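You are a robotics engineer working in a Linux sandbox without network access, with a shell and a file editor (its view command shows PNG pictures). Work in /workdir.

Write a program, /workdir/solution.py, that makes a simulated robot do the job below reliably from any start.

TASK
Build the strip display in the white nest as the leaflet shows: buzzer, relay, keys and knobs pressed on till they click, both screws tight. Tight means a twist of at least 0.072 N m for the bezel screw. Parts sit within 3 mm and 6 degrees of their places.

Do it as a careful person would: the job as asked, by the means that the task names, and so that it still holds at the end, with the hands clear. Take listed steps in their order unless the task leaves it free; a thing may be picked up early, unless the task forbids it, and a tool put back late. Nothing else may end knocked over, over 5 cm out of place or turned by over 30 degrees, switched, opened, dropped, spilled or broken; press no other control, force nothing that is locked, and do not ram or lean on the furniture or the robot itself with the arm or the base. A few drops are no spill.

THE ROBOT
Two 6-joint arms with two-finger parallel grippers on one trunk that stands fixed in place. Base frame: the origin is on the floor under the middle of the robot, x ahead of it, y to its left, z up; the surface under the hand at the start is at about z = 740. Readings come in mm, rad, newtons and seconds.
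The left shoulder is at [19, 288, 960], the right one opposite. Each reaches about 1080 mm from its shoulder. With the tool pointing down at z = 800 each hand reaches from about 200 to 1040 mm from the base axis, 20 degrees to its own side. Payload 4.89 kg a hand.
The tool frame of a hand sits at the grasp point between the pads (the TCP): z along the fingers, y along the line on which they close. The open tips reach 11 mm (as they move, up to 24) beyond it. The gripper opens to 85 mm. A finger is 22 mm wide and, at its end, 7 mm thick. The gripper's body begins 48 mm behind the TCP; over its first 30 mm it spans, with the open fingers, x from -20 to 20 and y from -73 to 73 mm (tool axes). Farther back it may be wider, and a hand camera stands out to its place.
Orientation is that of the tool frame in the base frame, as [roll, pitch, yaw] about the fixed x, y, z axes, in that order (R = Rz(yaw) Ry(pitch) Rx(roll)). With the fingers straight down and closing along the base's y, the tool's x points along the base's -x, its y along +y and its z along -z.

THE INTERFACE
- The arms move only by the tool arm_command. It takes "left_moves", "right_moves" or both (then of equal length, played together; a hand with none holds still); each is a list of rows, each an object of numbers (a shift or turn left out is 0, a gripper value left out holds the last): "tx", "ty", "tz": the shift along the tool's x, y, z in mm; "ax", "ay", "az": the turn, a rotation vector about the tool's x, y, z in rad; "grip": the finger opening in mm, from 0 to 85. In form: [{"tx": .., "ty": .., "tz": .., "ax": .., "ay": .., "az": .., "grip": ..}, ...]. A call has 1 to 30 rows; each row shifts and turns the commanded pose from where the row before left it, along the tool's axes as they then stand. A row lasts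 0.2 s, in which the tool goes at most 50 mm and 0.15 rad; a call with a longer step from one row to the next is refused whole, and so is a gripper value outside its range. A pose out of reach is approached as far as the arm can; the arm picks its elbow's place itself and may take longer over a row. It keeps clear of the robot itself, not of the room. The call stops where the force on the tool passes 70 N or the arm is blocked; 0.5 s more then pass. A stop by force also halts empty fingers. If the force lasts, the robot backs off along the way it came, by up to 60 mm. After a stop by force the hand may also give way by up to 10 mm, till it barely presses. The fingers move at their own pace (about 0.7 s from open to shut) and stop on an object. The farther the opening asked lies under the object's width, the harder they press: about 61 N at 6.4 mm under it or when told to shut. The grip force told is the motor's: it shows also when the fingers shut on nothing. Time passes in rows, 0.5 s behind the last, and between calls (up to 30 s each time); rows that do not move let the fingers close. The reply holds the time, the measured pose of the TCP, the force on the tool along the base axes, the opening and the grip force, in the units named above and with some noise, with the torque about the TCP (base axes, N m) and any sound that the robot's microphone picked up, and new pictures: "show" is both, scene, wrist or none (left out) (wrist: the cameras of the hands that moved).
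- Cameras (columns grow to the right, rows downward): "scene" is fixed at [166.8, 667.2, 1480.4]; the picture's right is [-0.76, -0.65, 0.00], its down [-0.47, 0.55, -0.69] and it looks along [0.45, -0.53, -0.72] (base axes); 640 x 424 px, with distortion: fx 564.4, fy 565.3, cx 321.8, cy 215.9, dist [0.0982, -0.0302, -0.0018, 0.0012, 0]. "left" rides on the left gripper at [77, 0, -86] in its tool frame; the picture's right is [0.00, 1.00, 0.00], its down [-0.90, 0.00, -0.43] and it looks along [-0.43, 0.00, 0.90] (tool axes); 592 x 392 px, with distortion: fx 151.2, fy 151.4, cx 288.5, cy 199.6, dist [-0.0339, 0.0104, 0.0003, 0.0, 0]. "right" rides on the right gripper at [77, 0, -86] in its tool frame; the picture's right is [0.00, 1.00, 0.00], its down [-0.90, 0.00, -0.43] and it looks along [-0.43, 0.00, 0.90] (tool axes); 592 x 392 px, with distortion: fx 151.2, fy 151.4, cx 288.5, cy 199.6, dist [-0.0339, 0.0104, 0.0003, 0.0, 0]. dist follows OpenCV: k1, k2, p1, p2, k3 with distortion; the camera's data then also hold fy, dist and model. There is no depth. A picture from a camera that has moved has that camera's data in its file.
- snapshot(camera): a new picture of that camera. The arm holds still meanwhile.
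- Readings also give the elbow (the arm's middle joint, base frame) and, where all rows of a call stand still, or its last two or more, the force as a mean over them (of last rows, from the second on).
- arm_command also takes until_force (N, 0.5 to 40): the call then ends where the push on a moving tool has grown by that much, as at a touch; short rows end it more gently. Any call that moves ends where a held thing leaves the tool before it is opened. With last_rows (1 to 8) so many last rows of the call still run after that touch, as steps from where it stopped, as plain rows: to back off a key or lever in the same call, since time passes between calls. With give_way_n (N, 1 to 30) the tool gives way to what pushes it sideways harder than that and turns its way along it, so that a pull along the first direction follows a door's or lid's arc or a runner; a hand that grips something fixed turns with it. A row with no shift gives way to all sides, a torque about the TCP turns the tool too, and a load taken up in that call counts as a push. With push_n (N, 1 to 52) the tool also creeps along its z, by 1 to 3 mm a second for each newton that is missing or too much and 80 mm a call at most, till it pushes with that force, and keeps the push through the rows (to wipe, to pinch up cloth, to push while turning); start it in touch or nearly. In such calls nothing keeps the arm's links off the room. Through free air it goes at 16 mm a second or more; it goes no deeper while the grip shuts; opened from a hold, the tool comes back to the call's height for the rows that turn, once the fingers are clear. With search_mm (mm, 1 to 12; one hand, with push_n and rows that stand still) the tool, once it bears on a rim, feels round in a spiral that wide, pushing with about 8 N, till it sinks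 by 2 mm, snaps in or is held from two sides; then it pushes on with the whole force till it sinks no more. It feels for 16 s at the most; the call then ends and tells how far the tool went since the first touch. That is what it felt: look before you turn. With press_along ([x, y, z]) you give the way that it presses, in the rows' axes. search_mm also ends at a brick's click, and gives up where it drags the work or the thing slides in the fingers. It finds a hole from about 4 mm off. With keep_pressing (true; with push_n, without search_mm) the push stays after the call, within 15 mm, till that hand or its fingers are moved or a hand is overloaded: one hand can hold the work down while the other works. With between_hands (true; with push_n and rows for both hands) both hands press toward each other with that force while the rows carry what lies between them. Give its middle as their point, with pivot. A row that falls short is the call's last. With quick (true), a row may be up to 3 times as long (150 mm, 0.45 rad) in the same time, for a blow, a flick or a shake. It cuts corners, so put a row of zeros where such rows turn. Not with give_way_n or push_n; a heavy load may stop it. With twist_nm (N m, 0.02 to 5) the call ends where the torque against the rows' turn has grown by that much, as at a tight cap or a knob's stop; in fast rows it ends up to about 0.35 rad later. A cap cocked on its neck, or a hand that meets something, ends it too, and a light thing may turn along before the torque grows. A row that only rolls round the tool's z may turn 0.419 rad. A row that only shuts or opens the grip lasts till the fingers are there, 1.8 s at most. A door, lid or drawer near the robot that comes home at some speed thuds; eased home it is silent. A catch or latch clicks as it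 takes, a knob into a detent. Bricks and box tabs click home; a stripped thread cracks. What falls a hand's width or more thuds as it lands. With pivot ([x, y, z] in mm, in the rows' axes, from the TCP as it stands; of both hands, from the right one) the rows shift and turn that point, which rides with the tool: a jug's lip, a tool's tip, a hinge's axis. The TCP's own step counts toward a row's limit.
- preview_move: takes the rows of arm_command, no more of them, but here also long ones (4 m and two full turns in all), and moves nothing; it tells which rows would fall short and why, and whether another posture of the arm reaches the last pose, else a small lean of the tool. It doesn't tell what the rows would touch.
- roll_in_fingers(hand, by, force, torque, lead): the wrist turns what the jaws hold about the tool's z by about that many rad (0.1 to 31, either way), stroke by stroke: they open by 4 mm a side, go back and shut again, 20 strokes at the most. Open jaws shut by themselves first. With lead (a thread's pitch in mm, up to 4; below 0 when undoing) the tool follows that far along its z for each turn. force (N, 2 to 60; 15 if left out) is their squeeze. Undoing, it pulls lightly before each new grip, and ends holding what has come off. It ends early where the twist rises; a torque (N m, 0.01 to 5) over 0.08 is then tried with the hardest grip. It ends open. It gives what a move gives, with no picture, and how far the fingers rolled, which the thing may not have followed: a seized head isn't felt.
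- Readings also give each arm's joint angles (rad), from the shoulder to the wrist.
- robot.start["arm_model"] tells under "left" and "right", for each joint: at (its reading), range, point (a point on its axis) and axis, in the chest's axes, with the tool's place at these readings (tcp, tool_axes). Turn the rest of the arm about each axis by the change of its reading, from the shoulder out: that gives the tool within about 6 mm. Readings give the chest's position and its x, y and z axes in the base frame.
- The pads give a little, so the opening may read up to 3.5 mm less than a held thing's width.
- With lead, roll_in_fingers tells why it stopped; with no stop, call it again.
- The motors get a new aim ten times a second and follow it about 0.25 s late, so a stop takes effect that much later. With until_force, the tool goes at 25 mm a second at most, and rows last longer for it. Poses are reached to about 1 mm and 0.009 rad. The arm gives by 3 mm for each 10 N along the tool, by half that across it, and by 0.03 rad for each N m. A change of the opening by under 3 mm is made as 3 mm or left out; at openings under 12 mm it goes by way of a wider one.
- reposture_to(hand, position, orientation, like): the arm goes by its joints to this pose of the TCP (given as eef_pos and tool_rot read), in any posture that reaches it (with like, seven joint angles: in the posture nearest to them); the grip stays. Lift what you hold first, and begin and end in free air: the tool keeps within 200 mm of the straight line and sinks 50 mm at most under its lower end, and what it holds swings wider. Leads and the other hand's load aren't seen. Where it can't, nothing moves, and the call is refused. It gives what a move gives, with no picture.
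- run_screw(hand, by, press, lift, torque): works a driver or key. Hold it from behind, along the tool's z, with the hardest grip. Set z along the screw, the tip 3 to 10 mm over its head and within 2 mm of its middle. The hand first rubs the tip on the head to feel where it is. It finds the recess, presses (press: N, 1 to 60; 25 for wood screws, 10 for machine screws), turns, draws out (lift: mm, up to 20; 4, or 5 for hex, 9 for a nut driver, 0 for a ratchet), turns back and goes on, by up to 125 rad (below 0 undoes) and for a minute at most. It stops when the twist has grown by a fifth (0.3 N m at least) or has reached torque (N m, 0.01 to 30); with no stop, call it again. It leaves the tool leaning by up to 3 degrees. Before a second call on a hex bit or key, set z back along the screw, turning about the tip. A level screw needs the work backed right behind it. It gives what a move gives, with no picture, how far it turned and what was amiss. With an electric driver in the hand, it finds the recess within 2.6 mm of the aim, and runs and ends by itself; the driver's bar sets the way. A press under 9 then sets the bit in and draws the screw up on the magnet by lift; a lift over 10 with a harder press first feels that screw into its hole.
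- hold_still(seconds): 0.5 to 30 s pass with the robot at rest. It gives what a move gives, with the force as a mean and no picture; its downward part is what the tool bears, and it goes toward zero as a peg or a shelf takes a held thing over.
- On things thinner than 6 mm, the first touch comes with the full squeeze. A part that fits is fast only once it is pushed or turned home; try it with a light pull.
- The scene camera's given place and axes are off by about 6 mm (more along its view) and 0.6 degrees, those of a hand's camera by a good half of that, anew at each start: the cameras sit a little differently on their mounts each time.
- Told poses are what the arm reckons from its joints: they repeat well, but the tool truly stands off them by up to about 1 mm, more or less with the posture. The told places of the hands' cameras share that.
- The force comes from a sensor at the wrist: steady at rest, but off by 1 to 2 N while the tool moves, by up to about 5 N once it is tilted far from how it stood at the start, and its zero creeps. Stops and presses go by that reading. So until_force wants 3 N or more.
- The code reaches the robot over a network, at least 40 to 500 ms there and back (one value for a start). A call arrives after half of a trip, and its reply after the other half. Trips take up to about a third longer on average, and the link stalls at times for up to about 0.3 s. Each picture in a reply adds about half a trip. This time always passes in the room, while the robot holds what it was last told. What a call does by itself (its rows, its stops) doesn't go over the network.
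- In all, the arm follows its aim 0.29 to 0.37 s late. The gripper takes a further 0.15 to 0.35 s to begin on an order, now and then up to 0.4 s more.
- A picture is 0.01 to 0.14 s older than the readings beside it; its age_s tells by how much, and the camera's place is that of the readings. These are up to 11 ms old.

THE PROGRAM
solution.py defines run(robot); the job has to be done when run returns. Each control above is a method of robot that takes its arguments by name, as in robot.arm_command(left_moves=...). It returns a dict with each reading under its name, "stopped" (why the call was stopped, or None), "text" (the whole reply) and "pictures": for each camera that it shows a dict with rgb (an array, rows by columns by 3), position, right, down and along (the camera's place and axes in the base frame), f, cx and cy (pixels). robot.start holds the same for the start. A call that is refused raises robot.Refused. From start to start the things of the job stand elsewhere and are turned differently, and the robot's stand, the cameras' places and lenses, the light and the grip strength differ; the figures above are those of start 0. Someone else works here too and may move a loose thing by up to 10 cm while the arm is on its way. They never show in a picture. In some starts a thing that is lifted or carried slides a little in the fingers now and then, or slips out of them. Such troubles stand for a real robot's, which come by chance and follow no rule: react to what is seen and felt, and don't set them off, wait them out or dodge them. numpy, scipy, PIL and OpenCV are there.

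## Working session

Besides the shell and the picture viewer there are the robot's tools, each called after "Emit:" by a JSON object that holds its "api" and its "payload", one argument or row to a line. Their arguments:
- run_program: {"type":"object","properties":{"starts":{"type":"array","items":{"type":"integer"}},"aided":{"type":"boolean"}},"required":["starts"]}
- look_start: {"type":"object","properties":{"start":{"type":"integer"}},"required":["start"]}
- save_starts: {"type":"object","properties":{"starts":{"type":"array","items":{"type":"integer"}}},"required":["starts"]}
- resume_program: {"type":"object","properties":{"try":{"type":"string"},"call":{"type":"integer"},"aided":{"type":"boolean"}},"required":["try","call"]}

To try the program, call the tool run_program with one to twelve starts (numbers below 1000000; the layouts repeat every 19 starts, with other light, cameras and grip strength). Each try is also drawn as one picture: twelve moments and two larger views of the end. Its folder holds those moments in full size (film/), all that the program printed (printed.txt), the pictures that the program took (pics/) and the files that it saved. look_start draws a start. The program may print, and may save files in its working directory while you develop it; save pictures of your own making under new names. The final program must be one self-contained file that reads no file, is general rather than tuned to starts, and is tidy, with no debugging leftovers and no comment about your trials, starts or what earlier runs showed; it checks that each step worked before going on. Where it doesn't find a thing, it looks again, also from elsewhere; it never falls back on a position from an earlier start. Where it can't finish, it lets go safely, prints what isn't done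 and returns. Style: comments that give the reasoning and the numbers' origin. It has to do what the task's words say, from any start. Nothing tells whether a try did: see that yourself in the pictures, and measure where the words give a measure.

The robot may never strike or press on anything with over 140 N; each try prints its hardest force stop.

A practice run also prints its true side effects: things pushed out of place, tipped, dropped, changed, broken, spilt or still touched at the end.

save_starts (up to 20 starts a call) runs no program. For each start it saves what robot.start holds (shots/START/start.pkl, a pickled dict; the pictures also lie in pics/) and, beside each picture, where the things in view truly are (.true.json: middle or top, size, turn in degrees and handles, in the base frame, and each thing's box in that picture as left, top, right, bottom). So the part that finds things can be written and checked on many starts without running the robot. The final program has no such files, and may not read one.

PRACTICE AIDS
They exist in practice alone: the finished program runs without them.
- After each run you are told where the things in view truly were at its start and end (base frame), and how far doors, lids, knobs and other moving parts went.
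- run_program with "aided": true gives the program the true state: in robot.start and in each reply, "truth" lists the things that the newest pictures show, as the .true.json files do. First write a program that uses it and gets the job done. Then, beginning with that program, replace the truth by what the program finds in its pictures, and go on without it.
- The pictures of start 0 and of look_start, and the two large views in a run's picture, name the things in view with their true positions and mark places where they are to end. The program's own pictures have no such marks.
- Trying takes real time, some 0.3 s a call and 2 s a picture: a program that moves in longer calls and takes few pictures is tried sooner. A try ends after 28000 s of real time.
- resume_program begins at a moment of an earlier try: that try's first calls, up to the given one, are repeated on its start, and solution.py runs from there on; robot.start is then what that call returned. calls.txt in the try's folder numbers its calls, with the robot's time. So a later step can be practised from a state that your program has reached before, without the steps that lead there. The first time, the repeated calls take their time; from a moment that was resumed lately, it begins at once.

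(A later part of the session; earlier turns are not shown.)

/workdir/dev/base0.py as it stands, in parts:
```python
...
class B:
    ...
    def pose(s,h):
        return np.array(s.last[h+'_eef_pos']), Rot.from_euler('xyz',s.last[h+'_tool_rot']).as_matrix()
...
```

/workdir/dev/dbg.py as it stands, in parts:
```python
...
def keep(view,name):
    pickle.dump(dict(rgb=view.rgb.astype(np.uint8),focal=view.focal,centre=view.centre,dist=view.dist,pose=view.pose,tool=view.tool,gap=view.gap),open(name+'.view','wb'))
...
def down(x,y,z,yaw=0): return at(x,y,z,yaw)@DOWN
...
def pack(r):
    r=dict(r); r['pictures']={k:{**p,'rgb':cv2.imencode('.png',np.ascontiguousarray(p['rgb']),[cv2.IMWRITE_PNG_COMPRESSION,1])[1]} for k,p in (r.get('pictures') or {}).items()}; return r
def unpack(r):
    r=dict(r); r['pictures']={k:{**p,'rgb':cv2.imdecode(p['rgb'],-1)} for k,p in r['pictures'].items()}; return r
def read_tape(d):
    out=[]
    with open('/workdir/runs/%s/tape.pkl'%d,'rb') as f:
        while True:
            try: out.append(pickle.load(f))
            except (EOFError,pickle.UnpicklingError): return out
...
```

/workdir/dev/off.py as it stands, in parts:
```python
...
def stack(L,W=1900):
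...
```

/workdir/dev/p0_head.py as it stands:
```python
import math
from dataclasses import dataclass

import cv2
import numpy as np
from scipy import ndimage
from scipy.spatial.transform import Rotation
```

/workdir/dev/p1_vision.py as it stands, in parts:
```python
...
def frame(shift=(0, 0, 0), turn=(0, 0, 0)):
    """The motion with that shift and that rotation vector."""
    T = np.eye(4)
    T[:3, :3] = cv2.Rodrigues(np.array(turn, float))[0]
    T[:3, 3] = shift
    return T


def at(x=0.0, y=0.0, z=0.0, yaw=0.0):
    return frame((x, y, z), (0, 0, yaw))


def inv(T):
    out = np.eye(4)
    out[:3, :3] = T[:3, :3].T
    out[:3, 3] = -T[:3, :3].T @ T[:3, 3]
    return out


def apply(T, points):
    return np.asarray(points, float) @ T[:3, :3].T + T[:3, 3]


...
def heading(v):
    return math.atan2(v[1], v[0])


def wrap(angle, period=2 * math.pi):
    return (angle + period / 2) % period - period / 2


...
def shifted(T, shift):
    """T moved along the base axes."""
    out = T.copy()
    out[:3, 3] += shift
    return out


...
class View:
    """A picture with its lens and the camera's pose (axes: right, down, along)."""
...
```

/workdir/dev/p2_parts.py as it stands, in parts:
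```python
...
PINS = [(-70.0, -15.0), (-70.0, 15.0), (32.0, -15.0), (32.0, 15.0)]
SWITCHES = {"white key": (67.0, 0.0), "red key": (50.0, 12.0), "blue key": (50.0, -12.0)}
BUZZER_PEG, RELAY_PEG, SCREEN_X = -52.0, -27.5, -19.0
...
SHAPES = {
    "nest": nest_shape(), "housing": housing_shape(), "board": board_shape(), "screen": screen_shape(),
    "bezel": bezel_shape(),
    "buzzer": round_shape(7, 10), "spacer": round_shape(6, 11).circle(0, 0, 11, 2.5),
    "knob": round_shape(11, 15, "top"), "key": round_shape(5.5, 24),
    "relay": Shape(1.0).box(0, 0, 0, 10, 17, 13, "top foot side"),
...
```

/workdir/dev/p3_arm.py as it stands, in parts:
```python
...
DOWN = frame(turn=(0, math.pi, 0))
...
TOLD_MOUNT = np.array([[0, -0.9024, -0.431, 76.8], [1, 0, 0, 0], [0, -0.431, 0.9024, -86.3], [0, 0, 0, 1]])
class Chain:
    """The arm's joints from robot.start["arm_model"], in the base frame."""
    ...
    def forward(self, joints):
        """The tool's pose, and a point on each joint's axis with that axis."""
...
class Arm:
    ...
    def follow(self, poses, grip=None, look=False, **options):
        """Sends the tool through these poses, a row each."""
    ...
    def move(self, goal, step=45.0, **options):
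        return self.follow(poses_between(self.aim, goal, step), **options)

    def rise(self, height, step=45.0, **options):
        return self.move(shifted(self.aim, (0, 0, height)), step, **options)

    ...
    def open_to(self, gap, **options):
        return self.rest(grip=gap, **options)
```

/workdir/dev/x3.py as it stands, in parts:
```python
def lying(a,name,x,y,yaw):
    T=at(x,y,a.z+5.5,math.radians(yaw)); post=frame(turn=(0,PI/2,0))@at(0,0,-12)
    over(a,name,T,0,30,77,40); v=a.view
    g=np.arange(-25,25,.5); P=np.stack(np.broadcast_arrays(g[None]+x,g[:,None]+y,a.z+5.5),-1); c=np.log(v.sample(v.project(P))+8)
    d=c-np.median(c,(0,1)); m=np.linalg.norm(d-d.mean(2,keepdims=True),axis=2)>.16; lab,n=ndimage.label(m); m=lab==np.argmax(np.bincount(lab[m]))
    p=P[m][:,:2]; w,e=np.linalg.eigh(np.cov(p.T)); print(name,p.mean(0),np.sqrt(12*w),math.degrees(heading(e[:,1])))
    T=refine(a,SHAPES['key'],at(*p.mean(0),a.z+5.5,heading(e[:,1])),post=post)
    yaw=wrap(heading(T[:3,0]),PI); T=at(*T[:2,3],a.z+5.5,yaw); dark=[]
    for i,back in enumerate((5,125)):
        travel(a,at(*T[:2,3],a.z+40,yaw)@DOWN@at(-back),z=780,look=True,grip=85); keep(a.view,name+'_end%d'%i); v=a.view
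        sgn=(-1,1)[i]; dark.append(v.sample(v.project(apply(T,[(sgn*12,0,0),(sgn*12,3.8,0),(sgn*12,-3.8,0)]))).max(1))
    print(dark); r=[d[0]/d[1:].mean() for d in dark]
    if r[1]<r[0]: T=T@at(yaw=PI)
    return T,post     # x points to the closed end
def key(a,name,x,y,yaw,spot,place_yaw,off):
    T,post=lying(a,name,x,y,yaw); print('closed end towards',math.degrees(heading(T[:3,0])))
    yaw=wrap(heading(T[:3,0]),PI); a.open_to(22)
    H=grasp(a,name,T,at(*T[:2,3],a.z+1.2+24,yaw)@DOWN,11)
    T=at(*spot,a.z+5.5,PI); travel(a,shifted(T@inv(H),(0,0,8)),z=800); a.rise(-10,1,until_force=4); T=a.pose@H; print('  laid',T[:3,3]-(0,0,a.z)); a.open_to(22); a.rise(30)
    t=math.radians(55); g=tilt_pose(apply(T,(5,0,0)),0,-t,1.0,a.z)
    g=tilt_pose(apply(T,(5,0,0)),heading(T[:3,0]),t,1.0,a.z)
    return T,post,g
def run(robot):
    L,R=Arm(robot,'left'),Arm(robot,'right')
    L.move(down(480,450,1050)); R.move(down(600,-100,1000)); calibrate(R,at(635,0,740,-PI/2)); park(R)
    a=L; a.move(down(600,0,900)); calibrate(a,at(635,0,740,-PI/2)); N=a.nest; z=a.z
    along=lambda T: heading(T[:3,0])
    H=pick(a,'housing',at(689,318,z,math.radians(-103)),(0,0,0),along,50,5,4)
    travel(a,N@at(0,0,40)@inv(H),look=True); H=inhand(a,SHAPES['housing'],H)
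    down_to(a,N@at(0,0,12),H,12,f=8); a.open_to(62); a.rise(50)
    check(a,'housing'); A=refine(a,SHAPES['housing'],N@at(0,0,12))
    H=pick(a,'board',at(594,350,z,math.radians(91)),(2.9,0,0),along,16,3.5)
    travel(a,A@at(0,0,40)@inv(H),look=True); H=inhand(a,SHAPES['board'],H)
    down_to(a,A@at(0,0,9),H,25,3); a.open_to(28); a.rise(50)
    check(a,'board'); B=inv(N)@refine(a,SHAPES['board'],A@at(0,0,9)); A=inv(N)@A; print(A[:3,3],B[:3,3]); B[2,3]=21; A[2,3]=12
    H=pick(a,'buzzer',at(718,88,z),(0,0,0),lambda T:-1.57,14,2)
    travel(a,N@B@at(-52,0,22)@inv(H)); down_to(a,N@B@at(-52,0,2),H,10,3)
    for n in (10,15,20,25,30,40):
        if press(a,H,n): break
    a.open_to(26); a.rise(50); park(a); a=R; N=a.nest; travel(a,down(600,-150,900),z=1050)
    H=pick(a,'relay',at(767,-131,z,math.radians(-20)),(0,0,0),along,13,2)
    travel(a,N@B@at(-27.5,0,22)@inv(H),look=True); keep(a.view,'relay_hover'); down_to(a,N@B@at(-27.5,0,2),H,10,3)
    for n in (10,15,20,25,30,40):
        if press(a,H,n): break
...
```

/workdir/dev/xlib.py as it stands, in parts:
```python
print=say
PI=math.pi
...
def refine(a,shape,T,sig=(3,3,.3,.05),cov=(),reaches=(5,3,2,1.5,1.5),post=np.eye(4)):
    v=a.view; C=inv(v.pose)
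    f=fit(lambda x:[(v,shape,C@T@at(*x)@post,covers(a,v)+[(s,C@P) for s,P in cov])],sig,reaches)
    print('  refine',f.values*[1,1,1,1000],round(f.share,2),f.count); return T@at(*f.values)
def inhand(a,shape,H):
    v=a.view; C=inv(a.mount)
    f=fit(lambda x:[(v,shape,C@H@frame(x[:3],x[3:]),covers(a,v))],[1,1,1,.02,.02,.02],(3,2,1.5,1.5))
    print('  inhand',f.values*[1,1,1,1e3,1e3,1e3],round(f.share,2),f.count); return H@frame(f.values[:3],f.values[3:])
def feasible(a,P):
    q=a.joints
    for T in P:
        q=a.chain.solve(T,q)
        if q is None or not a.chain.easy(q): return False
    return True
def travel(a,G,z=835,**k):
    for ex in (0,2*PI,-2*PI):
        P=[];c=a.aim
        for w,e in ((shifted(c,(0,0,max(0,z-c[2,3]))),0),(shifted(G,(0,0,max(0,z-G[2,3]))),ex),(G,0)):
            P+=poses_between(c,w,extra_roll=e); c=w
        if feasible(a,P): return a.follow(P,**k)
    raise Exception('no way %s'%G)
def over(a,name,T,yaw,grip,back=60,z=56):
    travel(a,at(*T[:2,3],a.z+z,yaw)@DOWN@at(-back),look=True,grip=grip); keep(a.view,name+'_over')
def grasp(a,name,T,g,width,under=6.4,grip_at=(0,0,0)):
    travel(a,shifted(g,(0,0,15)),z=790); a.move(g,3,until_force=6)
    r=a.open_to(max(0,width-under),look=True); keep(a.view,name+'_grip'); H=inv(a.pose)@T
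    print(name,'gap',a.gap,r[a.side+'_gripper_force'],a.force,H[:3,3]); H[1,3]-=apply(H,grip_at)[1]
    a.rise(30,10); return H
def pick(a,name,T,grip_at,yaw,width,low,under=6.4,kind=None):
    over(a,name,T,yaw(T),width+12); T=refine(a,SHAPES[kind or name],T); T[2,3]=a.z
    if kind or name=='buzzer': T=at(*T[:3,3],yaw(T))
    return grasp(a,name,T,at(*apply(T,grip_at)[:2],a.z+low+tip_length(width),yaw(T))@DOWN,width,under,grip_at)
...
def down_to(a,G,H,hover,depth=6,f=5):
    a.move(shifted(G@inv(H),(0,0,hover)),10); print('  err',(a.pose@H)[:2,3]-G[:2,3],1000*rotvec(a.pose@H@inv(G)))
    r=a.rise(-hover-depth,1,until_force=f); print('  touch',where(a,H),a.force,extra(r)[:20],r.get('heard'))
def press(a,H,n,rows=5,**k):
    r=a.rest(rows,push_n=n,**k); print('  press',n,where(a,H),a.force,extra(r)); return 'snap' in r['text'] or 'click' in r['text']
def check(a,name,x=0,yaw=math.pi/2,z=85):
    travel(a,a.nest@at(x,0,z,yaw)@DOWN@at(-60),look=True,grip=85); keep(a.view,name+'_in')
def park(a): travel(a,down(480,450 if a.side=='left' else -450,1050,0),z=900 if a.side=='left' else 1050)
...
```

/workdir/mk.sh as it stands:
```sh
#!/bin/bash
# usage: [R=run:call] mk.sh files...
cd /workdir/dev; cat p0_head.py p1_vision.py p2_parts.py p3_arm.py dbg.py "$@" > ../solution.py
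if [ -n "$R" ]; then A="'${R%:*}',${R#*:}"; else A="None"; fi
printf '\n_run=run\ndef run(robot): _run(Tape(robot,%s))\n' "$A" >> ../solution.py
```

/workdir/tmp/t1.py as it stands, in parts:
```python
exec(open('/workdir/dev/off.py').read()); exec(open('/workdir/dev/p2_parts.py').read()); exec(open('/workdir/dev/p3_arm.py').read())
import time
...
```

View /workdir/runs/012_start0/film.png

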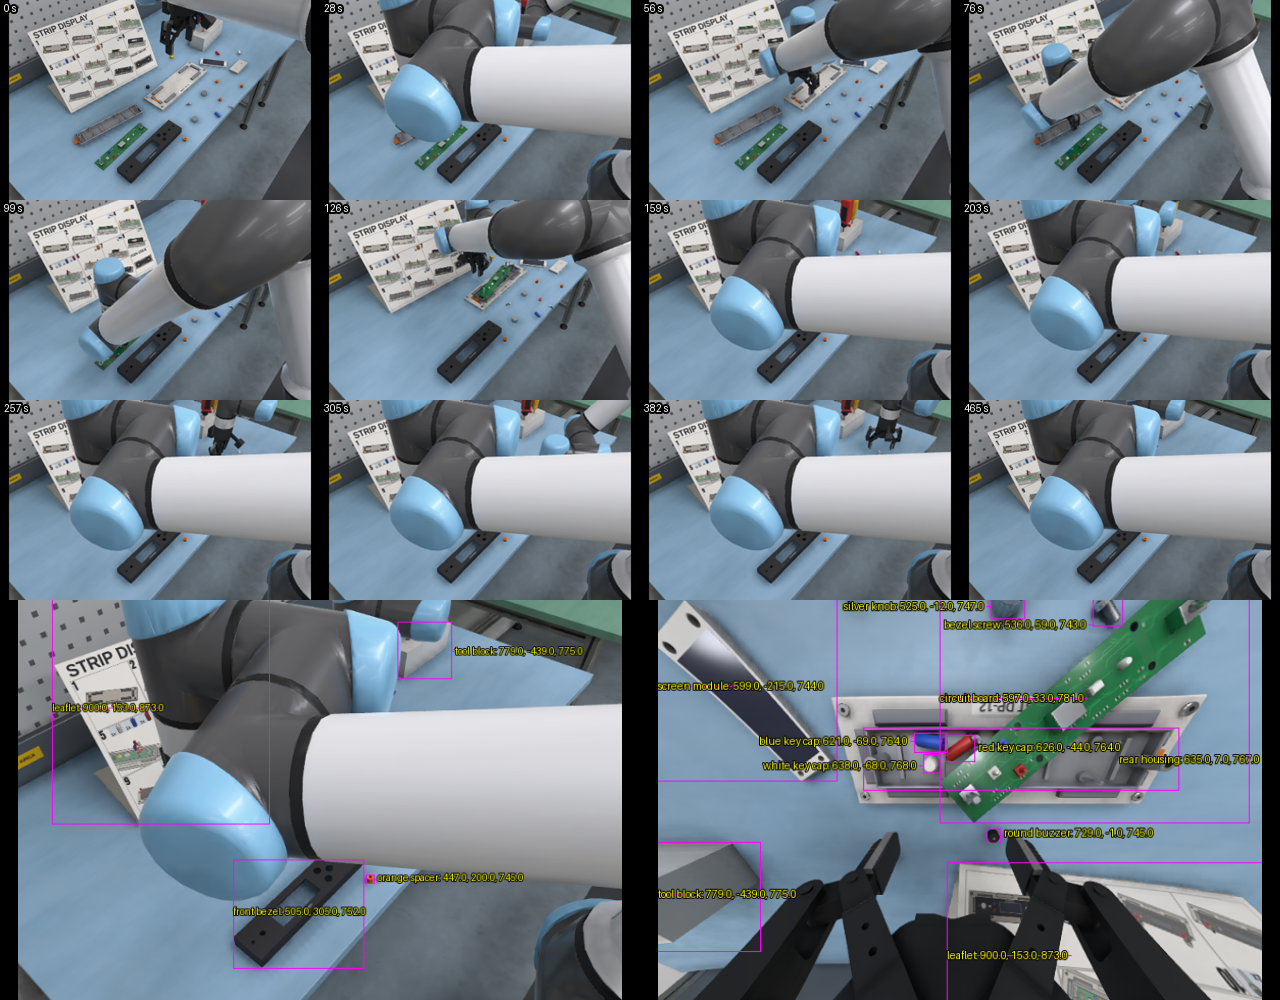

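```bash
cd /workdir; cat >> dev/off.py <<'E'
exec(open('/workdir/dev/p2_parts.py').read()); exec(open('/workdir/dev/p3_arm.py').read()); exec(open('/workdir/dev/dbg.py').read())
def tapeview(e,side=None,mount=None):
    r=unpack(e[2]); side=side or next(k for k in r['pictures'] if k!='scene'); v=View(r['pictures'][side],gap=r[side+'_finger_gap'])
    T=v.pose@inv(TOLD_MOUNT); T[:3,3]=r[side+'_eef_pos']; v.tool=T; v.pose=T@(TOLD_MOUNT if mount is None else mount); v.side=side; return v
E
cat > tv.py <<'E'
"tv.py RUN [zoom x0 y0 x1 y1 --] calls..: pictures of those calls -> tmp/o.png"
exec(open('/workdir/dev/off.py').read())
a=sys.argv[1:]; run=os.path.basename(glob.glob('/workdir/runs/%s*'%a[0])[0]); a=a[1:]; z,roi=1.06,(0,0,592,392)
if '--' in a: z=float(a[0]); roi=tuple(map(int,a[1:a.index('--')])) or roi; a=a[a.index('--')+1:]
T=read_tape(run); L=[]
ns=[n for s in a for n in (range(int(s.split('-')[0]),int(s.split('-')[1])+1) if '-' in s else [int(s)])]
for n in ns:
    if n>=len(T) or isinstance(T[n][2],str): continue
    for k,p in unpack(T[n][2])['pictures'].items():
        im=cv2.resize(p['rgb'][roi[1]:roi[3],roi[0]:roi[2],::-1],None,fx=z,fy=z,interpolation=cv2.INTER_CUBIC); cv2.putText(im,'%d %s'%(n,k[0]),(5,20),0,.6,(0,255,255),2); L.append(im)
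cv2.imwrite('/workdir/tmp/o.png',stack(L))
E
cat > tc.py <<'E'
"tc.py RUN a b: calls a..b"
exec(open('/workdir/dev/off.py').read())
run=os.path.basename(glob.glob('/workdir/runs/%s*'%sys.argv[1])[0]); T=read_tape(run)
for n in range(int(sys.argv[2]),min(len(T),int(sys.argv[3])+1)):
    name,k,r=T[n]
    if isinstance(r,str): print(n,name,'REFUSED',r); continue
    s=k.get('hand') or ('left' if 'left_moves' in k else 'right'); rows=k.get(s+'_moves',[]); g=[w['grip'] for w in rows if 'grip' in w]
    o={a:b for a,b in k.items() if not a.endswith('_moves') and a!='hand'}
    print(n,'%.0fs'%r.get('clock',0),s[0],'' if name=='arm_command' else name,len(rows),g or '',o or '',r.get(s+'_eef_pos'),'gap',r.get(s+'_finger_gap'),r.get(s+'_gripper_force'),'F',r.get(s+'_wrist_force'),' | '.join(l for l in r['text'].split('\n') if not l.startswith(('clock','left_','right_','chest','hardest','stops so','picture')))[:int(sys.argv[4]) if len(sys.argv)>4 else 90])
E
python3 tc.py 012 36 43;  python3 tc.py 012 62 67 250; python3 tv.py 012 37 39 44 45 63 66
```

```text
36 102s l  6  {'until_force': 6} [594.4, 353.9, 766.8] gap 27.9 0.1 F [0.5, 0.1, 0.0] left joints allow a turn about the tool's z of: [4.363, -1.571]
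37 104s l  2 [9.6] {'show': 'wrist'} [594.4, 353.9, 766.8] gap 16.1 50.3 F [0.5, 0.3, 0.3] left joints allow a turn about the tool's z of: [4.363, -1.571]
38 105s l  3   [594.1, 353.7, 797.2] gap 16.1 50.5 F [0.3, -0.1, -1.1] left joints allow a turn about the tool's z of: [4.363, -1.571]
39 111s l  26  {'show': 'wrist'} [636.2, -2.7, 823.2] gap 6.5 0.1 F [0.3, 0.3, 0.0] left joints allow a turn about the tool's z of: [1.92, -4.189] | stopped in row 25 (left h
40 112s l  1   [636.7, -2.0, 815.4] gap 9.6 0.1 F [0.4, 0.6, 2.3] left joints allow a turn about the tool's z of: [1.92, -4.014]
41 114s l  28  {'until_force': 5} [636.5, -2.1, 815.4] gap 9.6 0.1 F [0.6, 0.3, 0.9] left joints allow a turn about the tool's z of: [1.92, -4.014] | stopped in row 5 (left ha
42 116s l  1 [28.0]  [636.5, -2.1, 815.3] gap 28.5 0.1 F [0.3, 0.2, 0.2] left joints allow a turn about the tool's z of: [1.92, -4.014]
43 117s l  2   [636.2, -1.9, 865.4] gap 28.5 0.0 F [0.0, -0.1, -0.3] left joints allow a turn about the tool's z of: [1.92, -4.014]
62 162s r  13   [601.9, -150.1, 900.1] gap 0.0 49.1 F [0.4, -0.2, 0.3] right joints allow a turn about the tool's z of: [2.793, -3.142]
63 166s r  9 [25.0] {'show': 'wrist'} [824.8, -152.9, 795.8] gap 24.8 0.0 F [0.0, -0.5, 0.7] right joints allow a turn about the tool's z of: [2.443, -3.491]
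64 168s r  4   [768.8, -131.1, 786.2] gap 24.8 0.0 F [0.4, -0.5, 0.3] right joints allow a turn about the tool's z of: [2.443, -3.491] | the right forearm leant on something, up to 27 N
65 170s r  6  {'until_force': 6} [772.8, -126.0, 796.9] gap 24.8 0.2 F [0.5, -0.6, -0.2] right joints allow a turn about the tool's z of: [2.443, -3.491] | the right forearm leant on something, up to 83 N | stopped in row 6 (right hand): the arm was blocked (forearm on something outside); the commanded pose is now the measured one
66 172s r  2 [6.6] {'show': 'wrist'} [772.9, -125.9, 797.2] gap 5.9 0.0 F [0.4, -0.4, -0.2] right joints allow a turn about the tool's z of: [2.443, -3.491]
67 174s r  3   [772.9, -125.8, 827.2] gap 5.9 0.1 F [0.6, -0.3, 0.0] right joints allow a turn about the tool's z of: [2.443, -3.491]
```

View /workdir/tmp/o.png

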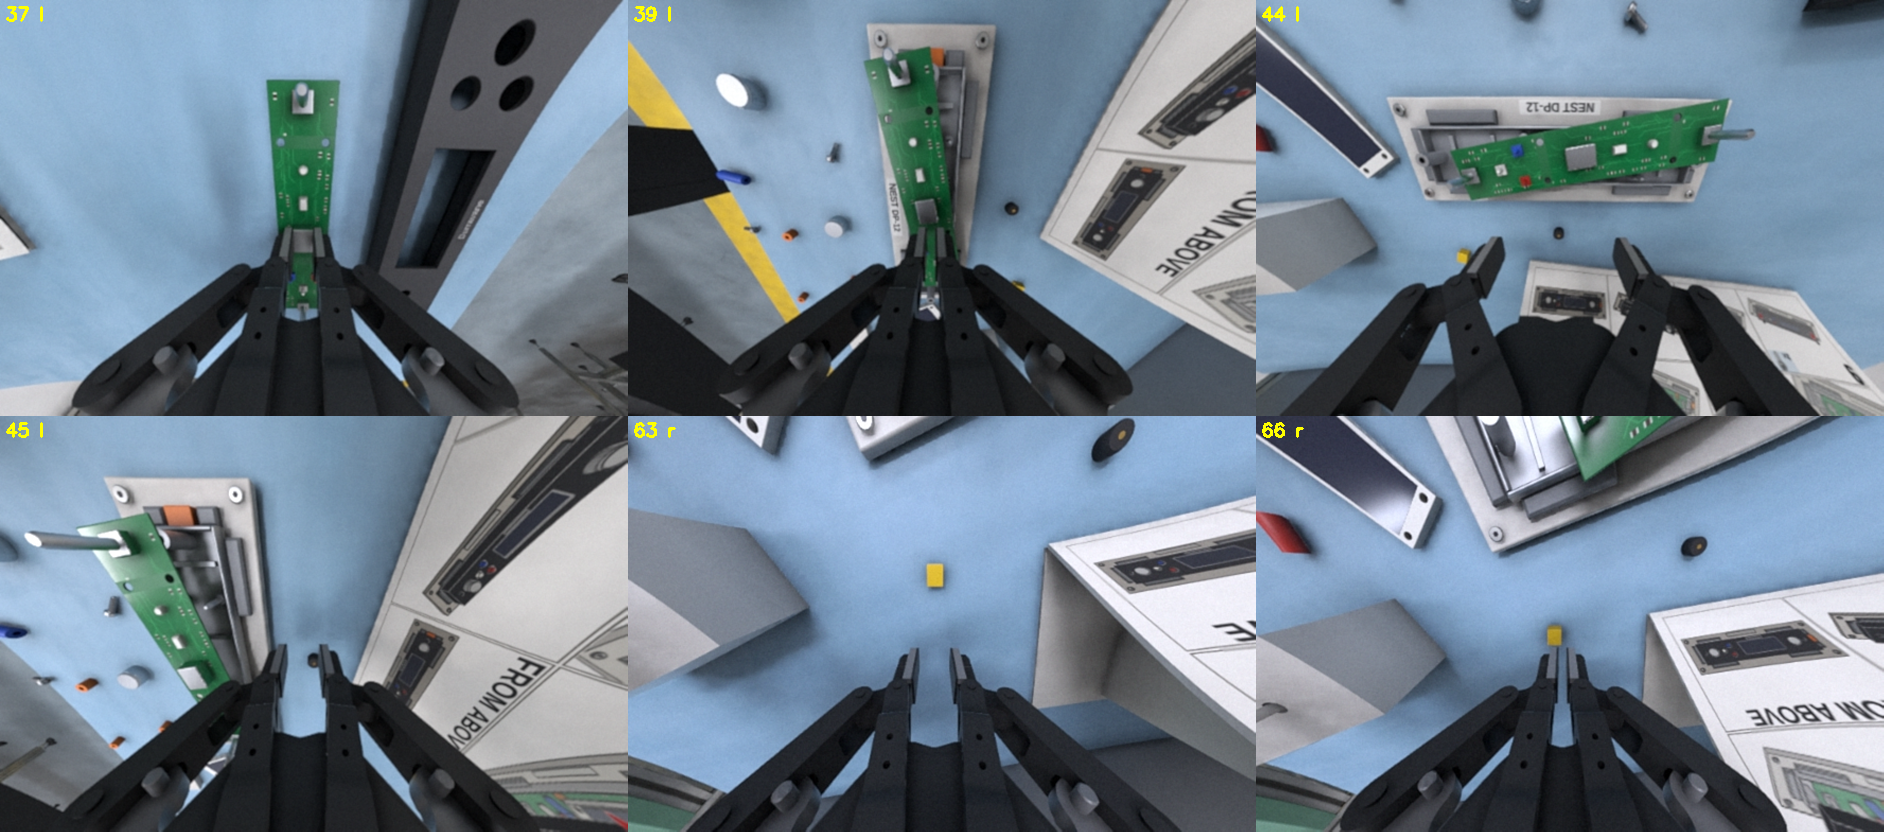

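```bash
cd /workdir; sed -i "s/'hardest','stops so','picture'/'hardest','stops so','picture','left joints','right joints'/" tc.py; python3 tc.py 012 39 39 600; cat > tmp/t2.py <<'E'
exec(open('/workdir/dev/off.py').read())
T=read_tape('012_start0'); s=T[0][2]; c=Chain(s['arm_model']['right'],s)
for n in (63,64,65):
    r=T[n][2]; q=np.array(r['right_joint angles'])[c.used]; t,P,A=c.forward(q); print(n,q,'\n',P[2:], r['right_elbow'])
seen={}
for e in T:
    for t in e[2].get('truth',[]) or []:
        seen.setdefault(t['name'],t)
for k,t in seen.items():
    if k not in('orange spacer',): print(k,t.get('centre'),t.get('size'),t.get('yaw'),t.get('handles'))
L=[cv2.resize(unpack(s)['pictures'][k]['rgb'][...,::-1],None,fx=1.5,fy=1.5) for k in ('right','scene')]
cv2.imwrite('tmp/o.png',stack(L))
E
python3 tmp/t2.py
```

```text
39 111s l  26  {'show': 'wrist'} [636.2, -2.7, 823.2] gap 6.5 0.1 F [0.3, 0.3, 0.0] stopped in row 25 (left hand): the held thing left the tool; the commanded pose is now the measured one
63 [0.17 0.95 1.07 2.02 1.57 0.52] 
 [[ 399.36 -354.79 1207.65]
 [ 747.58 -295.26 1037.76]
 [ 726.22 -170.01 1037.76]
 [ 824.6  -152.81  937.69]] [399.0, -355.1, 1208.0]
64 [0.21 0.86 1.28 2.14 1.57 0.55] 
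 [[ 373.2  -345.57 1237.7 ]
 [ 696.66 -276.18 1027.4 ]
 [ 670.06 -151.93 1027.4 ]
 [ 768.4  -130.86  928.03]] [373.0, -346.0, 1237.0]
65 [0.22 0.85 1.27 2.14 1.57 0.56] 
 [[ 370.22 -343.92 1240.58]
 [ 696.83 -271.46 1036.27]
 [ 669.36 -147.41 1036.27]
 [ 769.34 -125.56  938.73]] [370.0, -344.1, 1240.9]
rear housing [690.0, 324.0, 755.0] [254.0, 51.0, 30.0] -103.0 None
circuit board [594.0, 350.0, 757.0] [208.0, 43.0, 34.0] 91.0 None
screen module [599.0, -215.0, 744.0] [114.0, 43.0, 8.0] -151.0 None
front bezel [505.0, 305.0, 752.0] [249.0, 58.0, 24.0] -90.0 None
round buzzer [718.0, 88.0, 745.0] [14.0, 14.0, 10.0] -45.0 None
yellow relay [767.0, -131.0, 745.0] [17.0, 13.0, 10.0] -20.0 None
red key cap [622.0, -288.0, 745.0] [11.0, 11.0, 24.0] 157.0 None
blue key cap [422.0, 34.0, 745.0] [11.0, 11.0, 24.0] 164.0 None
white key cap [550.0, -356.0, 745.0] [11.0, 11.0, 24.0] -55.0 None
bezel screw [536.0, 59.0, 743.0] [9.0, 9.0, 20.0] 120.0 None
silver knob [472.0, 107.0, 747.0] [23.0, 23.0, 15.0] -19.0 None
```

View /workdir/tmp/o.png

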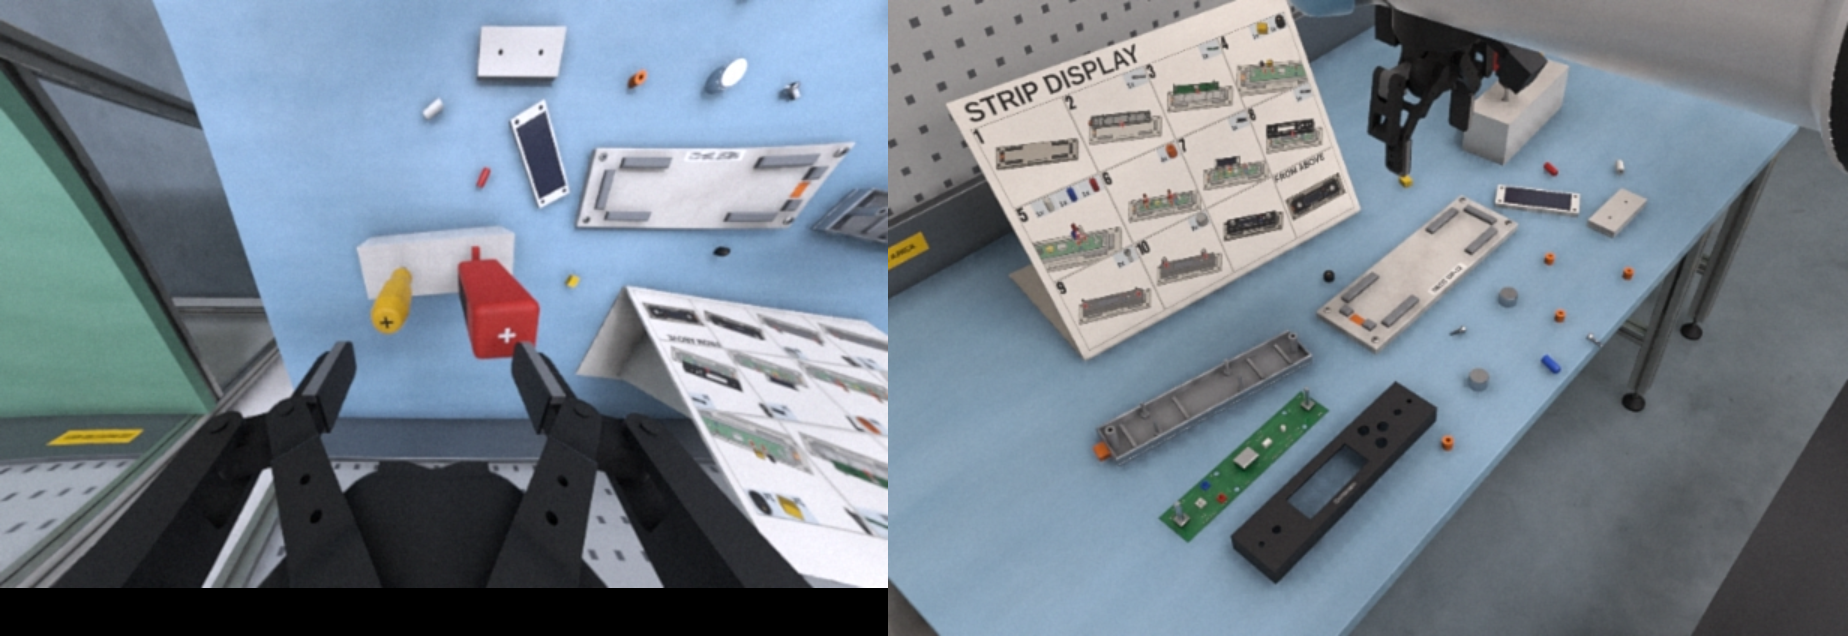

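```bash
cd /workdir
python3 - <<'E'
s=open('/workdir/dev/x3.py').read()
a=s.index('def key('); b=s.index('def run(')
head=s[:a]
body=s[b:s.index("    H=pick(a,'buzzer'")]
new='''    def seat(a,H,name):
        for n in (10,15,20,25,30,40):
            if press(a,H,n): break
    H=pick(a,'buzzer',at(*truth(a,'round buzzer',718,88),z),(0,0,0),lambda T:-1.57,14,2)
    travel(a,N@B@at(-52,0,22)@inv(H)); down_to(a,N@B@at(-52,0,2),H,10,3); seat(a,H,'buzzer')
    a.open_to(26); a.rise(50)
    H=pick2(a,'relay',at(767,-131,z,math.radians(-20)),13)
    travel(a,N@B@at(-27.5,0,22)@inv(H),look=True); keep(a.view,'relay_hover'); down_to(a,N@B@at(-27.5,0,2),H,10,3); seat(a,H,'relay')
    a.open_to(26); a.rise(50); check(a,'relay'); park(a); a=R; N=a.nest; travel(a,down(600,-150,900),z=1050)
    for name,x,y,yaw,pyaw,off in (('red key',622,-288,157,0,0),('blue key',422,34,164,0,0),('white key',550,-356,-55,0,-4)):
        T,post=lying(a,name,*truth(a,name+' cap',x,y),yaw)
        a.open_to(22); H=grasp(a,name,T,at(*T[:2,3],a.z+1.2+24,wrap(heading(T[:3,0]),PI))@DOWN,11)
        T=at(520,-200,a.z+5.5,PI/2)
        travel(a,shifted(T@inv(H),(0,0,8)),z=800); a.rise(-9,1,until_force=5); T=a.pose@H; a.open_to(22); a.rise(30)
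        g=at(0,0,0,heading(T[:3,0]))@frame(turn=(0,math.radians(55),0))@DOWN
        g=shifted(g,np.r_[apply(T,(5,0,0))[:2],a.z+1]-apply(g,(-10.7,0,24.2)))
        H=grasp(a,name+'_t',T@post,g,11,grip_at=(0,0,17))
        K=at(520,-200,a.z,heading(T[:3,0])); travel(a,shifted(K@inv(H),(0,0,8)),z=800,look=True); keep(a.view,name+'_stand')
        a.rise(-10,.7,until_force=6); K=a.pose@H; print('  stood',K[:3,3]-(0,0,a.z),a.force); a.open_to(24); a.move(a.aim@at(0,0,-35),10)
        K=at(*K[:2,3],a.z); over(a,name+'_up',K,0,22); K=refine(a,SHAPES['key'],K); K=at(*K[:2,3],a.z)
        H=grasp(a,name+'_v',K,at(*K[:2,3],a.z+13+24)@DOWN@at(off),11)
        G=N@B@at(*SWITCHES[name],5.4,0 if off else PI/2); travel(a,shifted(G@inv(H),(0,0,20)),look=True); keep(a.view,name+'_hover'); down_to(a,G,H,12,3); seat(a,H,name)
        a.open_to(17); a.rise(40); check(a,name,50)
    for (x,y),pin in zip(((455,-40),(429,-160),(520,-121),(447,200)),PINS):
        H=pick(a,'spacer%d'%x,at(*truth(a,'orange spacer',x,y),z),(0,0,0),lambda T:0,12,4,kind='spacer')
        G=N@A@at(*pin,11,PI/2); travel(a,shifted(G@inv(H),(0,0,30)),look=True); keep(a.view,'spacer%d_hover'%x); down_to(a,G,H,22,3); press(a,H,6)
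        a.open_to(18); a.rise(40)
    check(a,'spacers')
    H=pick(a,'screen',at(*truth(a,'screen module',599,-215),z,math.radians(29)),(0,0,0),along,43,2)
    G=N@A@at(SCREEN_X,0,22); travel(a,shifted(G@inv(H),(0,0,20)),look=True); keep(a.view,'screen_hover'); H=inhand(a,SHAPES['screen'],H); down_to(a,G,H,12,3); press(a,H,6)
    a.open_to(52); a.rise(40); check(a,'screen'); park(a); a=L; N=a.nest; travel(a,down(500,300,900),z=1050)
    H=pick(a,'bezel',at(505,305,z,-PI/2),(0,0,0),along,58,10)
    G=N@A@at(0,0,13.6); travel(a,shifted(G@inv(H),(0,0,42)),z=860,look=True); keep(a.view,'bezel_hover'); H=inhand(a,SHAPES['bezel'],H); down_to(a,G,H,36,3,f=8); press(a,H,10)
    a.open_to(70); a.rise(50); check(a,'bezel',z=110)
'''
head+='''def truth(a,name,x,y):
    L=[t['centre'][:2] for t in a.reply.get('truth',[]) or [] if t['name']==name]
    return (x,y)
def pick2(a,name,T,width):
    yaw=heading(T[:3,0]); over(a,name,T,yaw,width+12,back=0); T=refine(a,SHAPES[name],T); T[2,3]=a.z
    return grasp(a,name,T,at(*T[:2,3],a.z+2+24,heading(T[:3,0]))@DOWN,width)
'''
body=body.replace("    H=pick(a,'housing'","    H=pick(a,'housing'")
open('/workdir/dev/x4.py','w').write(head+body+new)
s=open('/workdir/dev/xlib.py').read()
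s=s.replace("round(f.share,2),f.count); return T@at","round(f.share,2),f.count); assert f.share>.55; return T@at").replace("if feasible(a,P): return a.follow(P,**k)","if feasible(a,P):\n            r=a.follow(P,**k); assert not r['stopped'],r['stopped']; return r")
open('/workdir/dev/xlib.py','w').write(s)
s=open('/workdir/dev/dbg.py').read()
s=s.replace("'right joints'","'right joints','hardest','stops so'"); open('/workdir/dev/dbg.py','w').write(s)
E
R=012_start0:22 ./mk.sh xlib.py x4.py
```

```text
(no output)
```

Emit:
{"api": "resume_program", "payload": {
  "try": "012_start0",
  "call": 22
}}

```text
start 0: the program crashed; ended at 111 s after 17 calls; force stops 0; side effects: none; picture: runs/013_start0/film.png
truly, at the start (base frame, mm): rear housing middle [690.0, 324.0, 755.0], turned -103.0 degrees; circuit board middle [594.0, 350.0, 757.0], turned 91.0 degrees; orange spacer middle [455.0, -40.0, 745.0], turned -80.0 degrees; orange spacer middle [429.0, -160.0, 745.0], turned 143.0 degrees; orange spacer middle [520.0, -121.0, 745.0], turned 100.0 degrees; orange spacer middle [447.0, 200.0, 745.0], turned 54.0 degrees; screen module middle [599.0, -215.0, 744.0], turned -151.0 degrees; front bezel middle [505.0, 305.0, 752.0], turned -90.0 degrees; round buzzer middle [718.0, 88.0, 745.0], turned -45.0 degrees; yellow relay middle [767.0, -131.0, 745.0], turned -20.0 degrees; red key cap middle [622.0, -288.0, 745.0], turned 157.0 degrees; blue key cap middle [422.0, 34.0, 745.0], turned 164.0 degrees; white key cap middle [550.0, -356.0, 745.0], turned -55.0 degrees; bezel screw middle [536.0, 59.0, 743.0], turned 120.0 degrees; bezel screw middle [403.0, -34.0, 743.0], turned -131.0 degrees; silver knob middle [472.0, 107.0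, 747.0], turned -19.0 degrees
truly, at the end (base frame, mm): rear housing middle [635.0, 7.0, 767.0], turned -90.0 degrees; circuit board middle [633.0, 20.0, 798.0], turned -80.0 degrees; orange spacer middle [455.0, -40.0, 745.0], turned -80.0 degrees; orange spacer middle [429.0, -160.0, 745.0], turned 143.0 degrees; orange spacer middle [520.0, -121.0, 745.0], turned 100.0 degrees; orange spacer middle [447.0, 200.0, 745.0], turned 54.0 degrees; screen module middle [599.0, -215.0, 744.0], turned -151.0 degrees; front bezel middle [505.0, 305.0, 752.0], turned -90.0 degrees; round buzzer middle [729.0, -1.0, 745.0], turned -54.0 degrees; yellow relay middle [767.0, -131.0, 745.0], turned -20.0 degrees; red key cap middle [622.0, -288.0, 745.0], turned 157.0 degrees; blue key cap middle [422.0, 34.0, 745.0], turned 164.0 degrees; white key cap middle [550.0, -356.0, 745.0], turned -55.0 degrees; bezel screw middle [536.0, 59.0, 743.0], turned 120.0 degrees; bezel screw middle [403.0, -34.0, 743.0], turned -131.0 degrees; silver knob middle [472.0, 107.0, 747.0], turned -19.0 degrees
#23   refine [-0.   -0.    0.56 -7.1 ] 0.99 186
#26 housing gap 50.8 35.6 [ 0.  -0.3  0. ] [ 0.14  0.1  25.1 ]
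#28   inhand [ 0.48 -0.36  0.11 -6.76  2.1  -3.57] 0.98 172
#29   err [-0.45  0.28] [ 2.69  4.15 -2.44]
#30   touch [ 0.22  0.05 13.91] [-0.4 -0.4 -1.9] stopped in row 15 (l None
#33   refine [-0.57  0.34 -0.07  1.05] 1.0 331
#34   refine [ 0.71 -0.03 -0.12 -1.96] 0.99 345
#37 board gap 16.1 50.6 [0.1 0.3 1.1] [ 3.12  0.78 27.9 ]
Traceback (most recent call last):
  File "solution.py", line 682, in run
    def run(robot): _run(Tape(robot,'012_start0',22))
                    ~~~~^^^^^^^^^^^^^^^^^^^^^^^^^^^^^
  File "solution.py", line 643, in run
    travel(a,A@at(0,0,40)@inv(H),look=True); H=inhand(a,SHAPES['board'],H)
    ~~~~~~^^^^^^^^^^^^^^^^^^^^^^^^^^^^^^^^^
  File "solution.py", line 587, in travel
    r=a.follow(P,**k); assert not r['stopped'],r['stopped']; return r
                              ^^^^^^^^^^^^^^^^
AssertionError: stopped in row 26 (left hand): the held thing left the tool; the commanded pose is now the measured one
```

```bash
cd /workdir; ./mk.sh xlib.py x4.py
```

```text
(no output)
```

Emit:
{"api": "run_program", "payload": {
  "starts": [0]
}}

```text
start 0: the program crashed; ended at 206 s after 78 calls; force stops 1, the hardest at 76 N; side effects: display tools is still touched; picture: runs/014_start0/film.png
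truly, at the start (base frame, mm): rear housing middle [690.0, 324.0, 755.0], turned -103.0 degrees; circuit board middle [594.0, 350.0, 757.0], turned 91.0 degrees; orange spacer middle [455.0, -40.0, 745.0], turned -80.0 degrees; orange spacer middle [429.0, -160.0, 745.0], turned 143.0 degrees; orange spacer middle [520.0, -121.0, 745.0], turned 100.0 degrees; orange spacer middle [447.0, 200.0, 745.0], turned 54.0 degrees; screen module middle [599.0, -215.0, 744.0], turned -151.0 degrees; front bezel middle [505.0, 305.0, 752.0], turned -90.0 degrees; round buzzer middle [718.0, 88.0, 745.0], turned -45.0 degrees; yellow relay middle [767.0, -131.0, 745.0], turned -20.0 degrees; red key cap middle [622.0, -288.0, 745.0], turned 157.0 degrees; blue key cap middle [422.0, 34.0, 745.0], turned 164.0 degrees; white key cap middle [550.0, -356.0, 745.0], turned -55.0 degrees; bezel screw middle [536.0, 59.0, 743.0], turned 120.0 degrees; bezel screw middle [403.0, -34.0, 743.0], turned -131.0 degrees; silver knob middle [472.0, 107.0, 747.0], turned -19.0 degrees
truly, at the end (base frame, mm): rear housing middle [635.0, 6.0, 767.0], turned -90.0 degrees; circuit board middle [636.0, 0.0, 778.0], turned -90.0 degrees; orange spacer middle [447.0, 200.0, 745.0], turned 54.0 degrees; screen module middle [599.0, -215.0, 744.0], turned -151.0 degrees; front bezel middle [505.0, 305.0, 752.0], turned -90.0 degrees; round buzzer middle [636.0, 52.0, 768.0], turned -45.0 degrees; yellow relay middle [636.0, 30.0, 770.0], turned -88.0 degrees; red key cap middle [622.0, -288.0, 745.0], turned 157.0 degrees; white key cap middle [550.0, -356.0, 745.0], turned -55.0 degrees; bezel screw middle [536.0, 59.0, 743.0], turned 120.0 degrees; way bar (green end pushed in: it drives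 in; red: o middle [745.0, -330.0, 848.0], slid to 5.0 (shut -5.0, open 5.0); electric cross screwdriver middle [751.0, -330.0, 899.0], turned -77.0 degrees; tool block middle [750.0, -370.0, 775.0], turned -87.0 degrees; cross screwdriver middle [754.0, -414.0, 841.0], turned -87.0 degrees
truly, parts that move: way bar (green end pushed in: it drives in; red: o slides from -5 (shut) to 5 (open) mm: 5 at the start, 5 to 5 on the way, 5 at the end
  0.6] [ 2.54  0.44 27.5 ]
#39   inhand [ 0.26 -0.03 -0.09 12.3   3.26 -4.87] 0.99 199
#40   err [0.46 0.09] [-2.64 -1.66 -5.27]
#41   touch [ 0.66  0.08 20.72] [-0.2  0.1  1.9] stopped in row 28 (l None
#44   refine [-0.3   0.06 -0.37 -1.65] 0.85 428
#44 [ 0.14  0.34 11.83] [-0.16  0.4  20.47]
#45   refine [-0.11  0.06 -0.22  0.04] 1.0 62
#48 buzzer gap 13.9 41.5 [0.5 0.  0.2] [-0.07  0.27 25.8 ]
#51   err [0.05 0.28] [-0.98  0.31  0.86]
#52   touch [-52.35   0.61  24.2 ] [0.3 0.4 0.8] stopped in row 11 (l None
#53   press 10 [-52.15   0.84  24.  ] [-2.3  1.8  9. ] 
#54   press 15 [-52.05   0.84  24.  ] [-3.4  2.2 13.4] 
#55   press 20 [-52.05   0.94  23.9 ] [-5.2  3.1 19.8] 
#56   press 25 [-52.05   0.74  22.8 ] [-6.2  3.4 24.6] heard: snap
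#59   refine [ 0.34  0.   -0.03  7.59] 1.0 94
#62 relay gap 12.7 40.7 [ 0.5 -0.2  1.4] [-0.7   0.51 23.7 ]
#65   err [0.78 0.3 ] [ 0.94 -0.09  2.61]
#66   touch [-27.89   1.25  28.  ] [ 0.4 -0.3  0.9] stopped in row 9 (le None
#67   press 10 [-27.86   1.35  28.  ] [-1.8  1.1  9. ] 
#68   press 15 [-27.77   1.35  28.  ] [-3.3  2.5 15.4] 
#69   press 20 [-27.77   1.45  28.  ] [-4.1  2.7 19.9] 
#70   press 25 [-27.62   1.55  28.  ] [-5.8  3.4 24. ] 
#71   press 30 [-28.02   1.6   27.1 ] [-7.2  4.6 29. ] 
#72   press 40 [-27.87   1.7   26.4 ] [-9.6  5.3 39.2] 
Traceback (most recent call last):
  File "solution.py", line 682, in run
    def run(robot): _run(Tape(robot,None))
                    ~~~~^^^^^^^^^^^^^^^^^^
  File "solution.py", line 656, in run
    T,post=lying(a,name,*truth(a,name+' cap',x,y),yaw)
           ~~~~~^^^^^^^^^^^^^^^^^^^^^^^^^^^^^^^^^^^^^^
  File "solution.py", line 615, in lying
    over(a,name,T,0,30,77,40); v=a.view
    ~~~~^^^^^^^^^^^^^^^^^^^^^
  File "solution.py", line 590, in over
    travel(a,at(*T[:2,3],a.z+z,yaw)@DOWN@at(-back),look=True,grip=grip); keep(a.view,name+'_over')
    ~~~~~~^^^^^^^^^^^^^^^^^^^^^^^^^^^^^^^^^^^^^^^^^^^^^^^^^^^^^^^^^^^^^
  File "solution.py", line 587, in travel
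    r=a.follow(P,**k); assert not r['stopped'],r['stopped']; return r
                              ^^^^^^^^^^^^^^^^
AssertionError: stopped in row 9 (right hand): the force on the tool passed its limit at 76 N (the readings are from after the stop); the commanded pose is now the measured one
```

```bash
cd /workdir; python3 - <<'E'
s=open('/workdir/dev/x4.py').read()
s=s.replace("down_to(a,N@B@at(-27.5,0,2),H,10,3); seat(a,H,'relay')","down_to(a,N@B@at(-27.5,0,2),H,10,3); press(a,H,35,search_mm=3)")
s=s.replace("over(a,name,T,0,30,77,40)","over(a,name,T,2.2 if y<-200 else 0,30,77,40)").replace("enumerate((5,125))","enumerate((5,))").replace("if r[1]<r[0]:","if r[0]>.75:")
s=s.replace("""        for n in (10,15,20,25,30,40):
            if press(a,H,n): break
""","""        if name!='buzzer': return press(a,H,35,search_mm=3)
        for n in (10,15,20,25,30,40):
            if press(a,H,n): break
""")
s=s.replace("down_to(a,G,H,22,3); press(a,H,6)","down_to(a,G,H,22,3); press(a,H,8,search_mm=3)")
open('/workdir/dev/x4.py','w').write(s)
E
R=014_start0:66 ./mk.sh xlib.py x4.py
```

```text
(no output)
```

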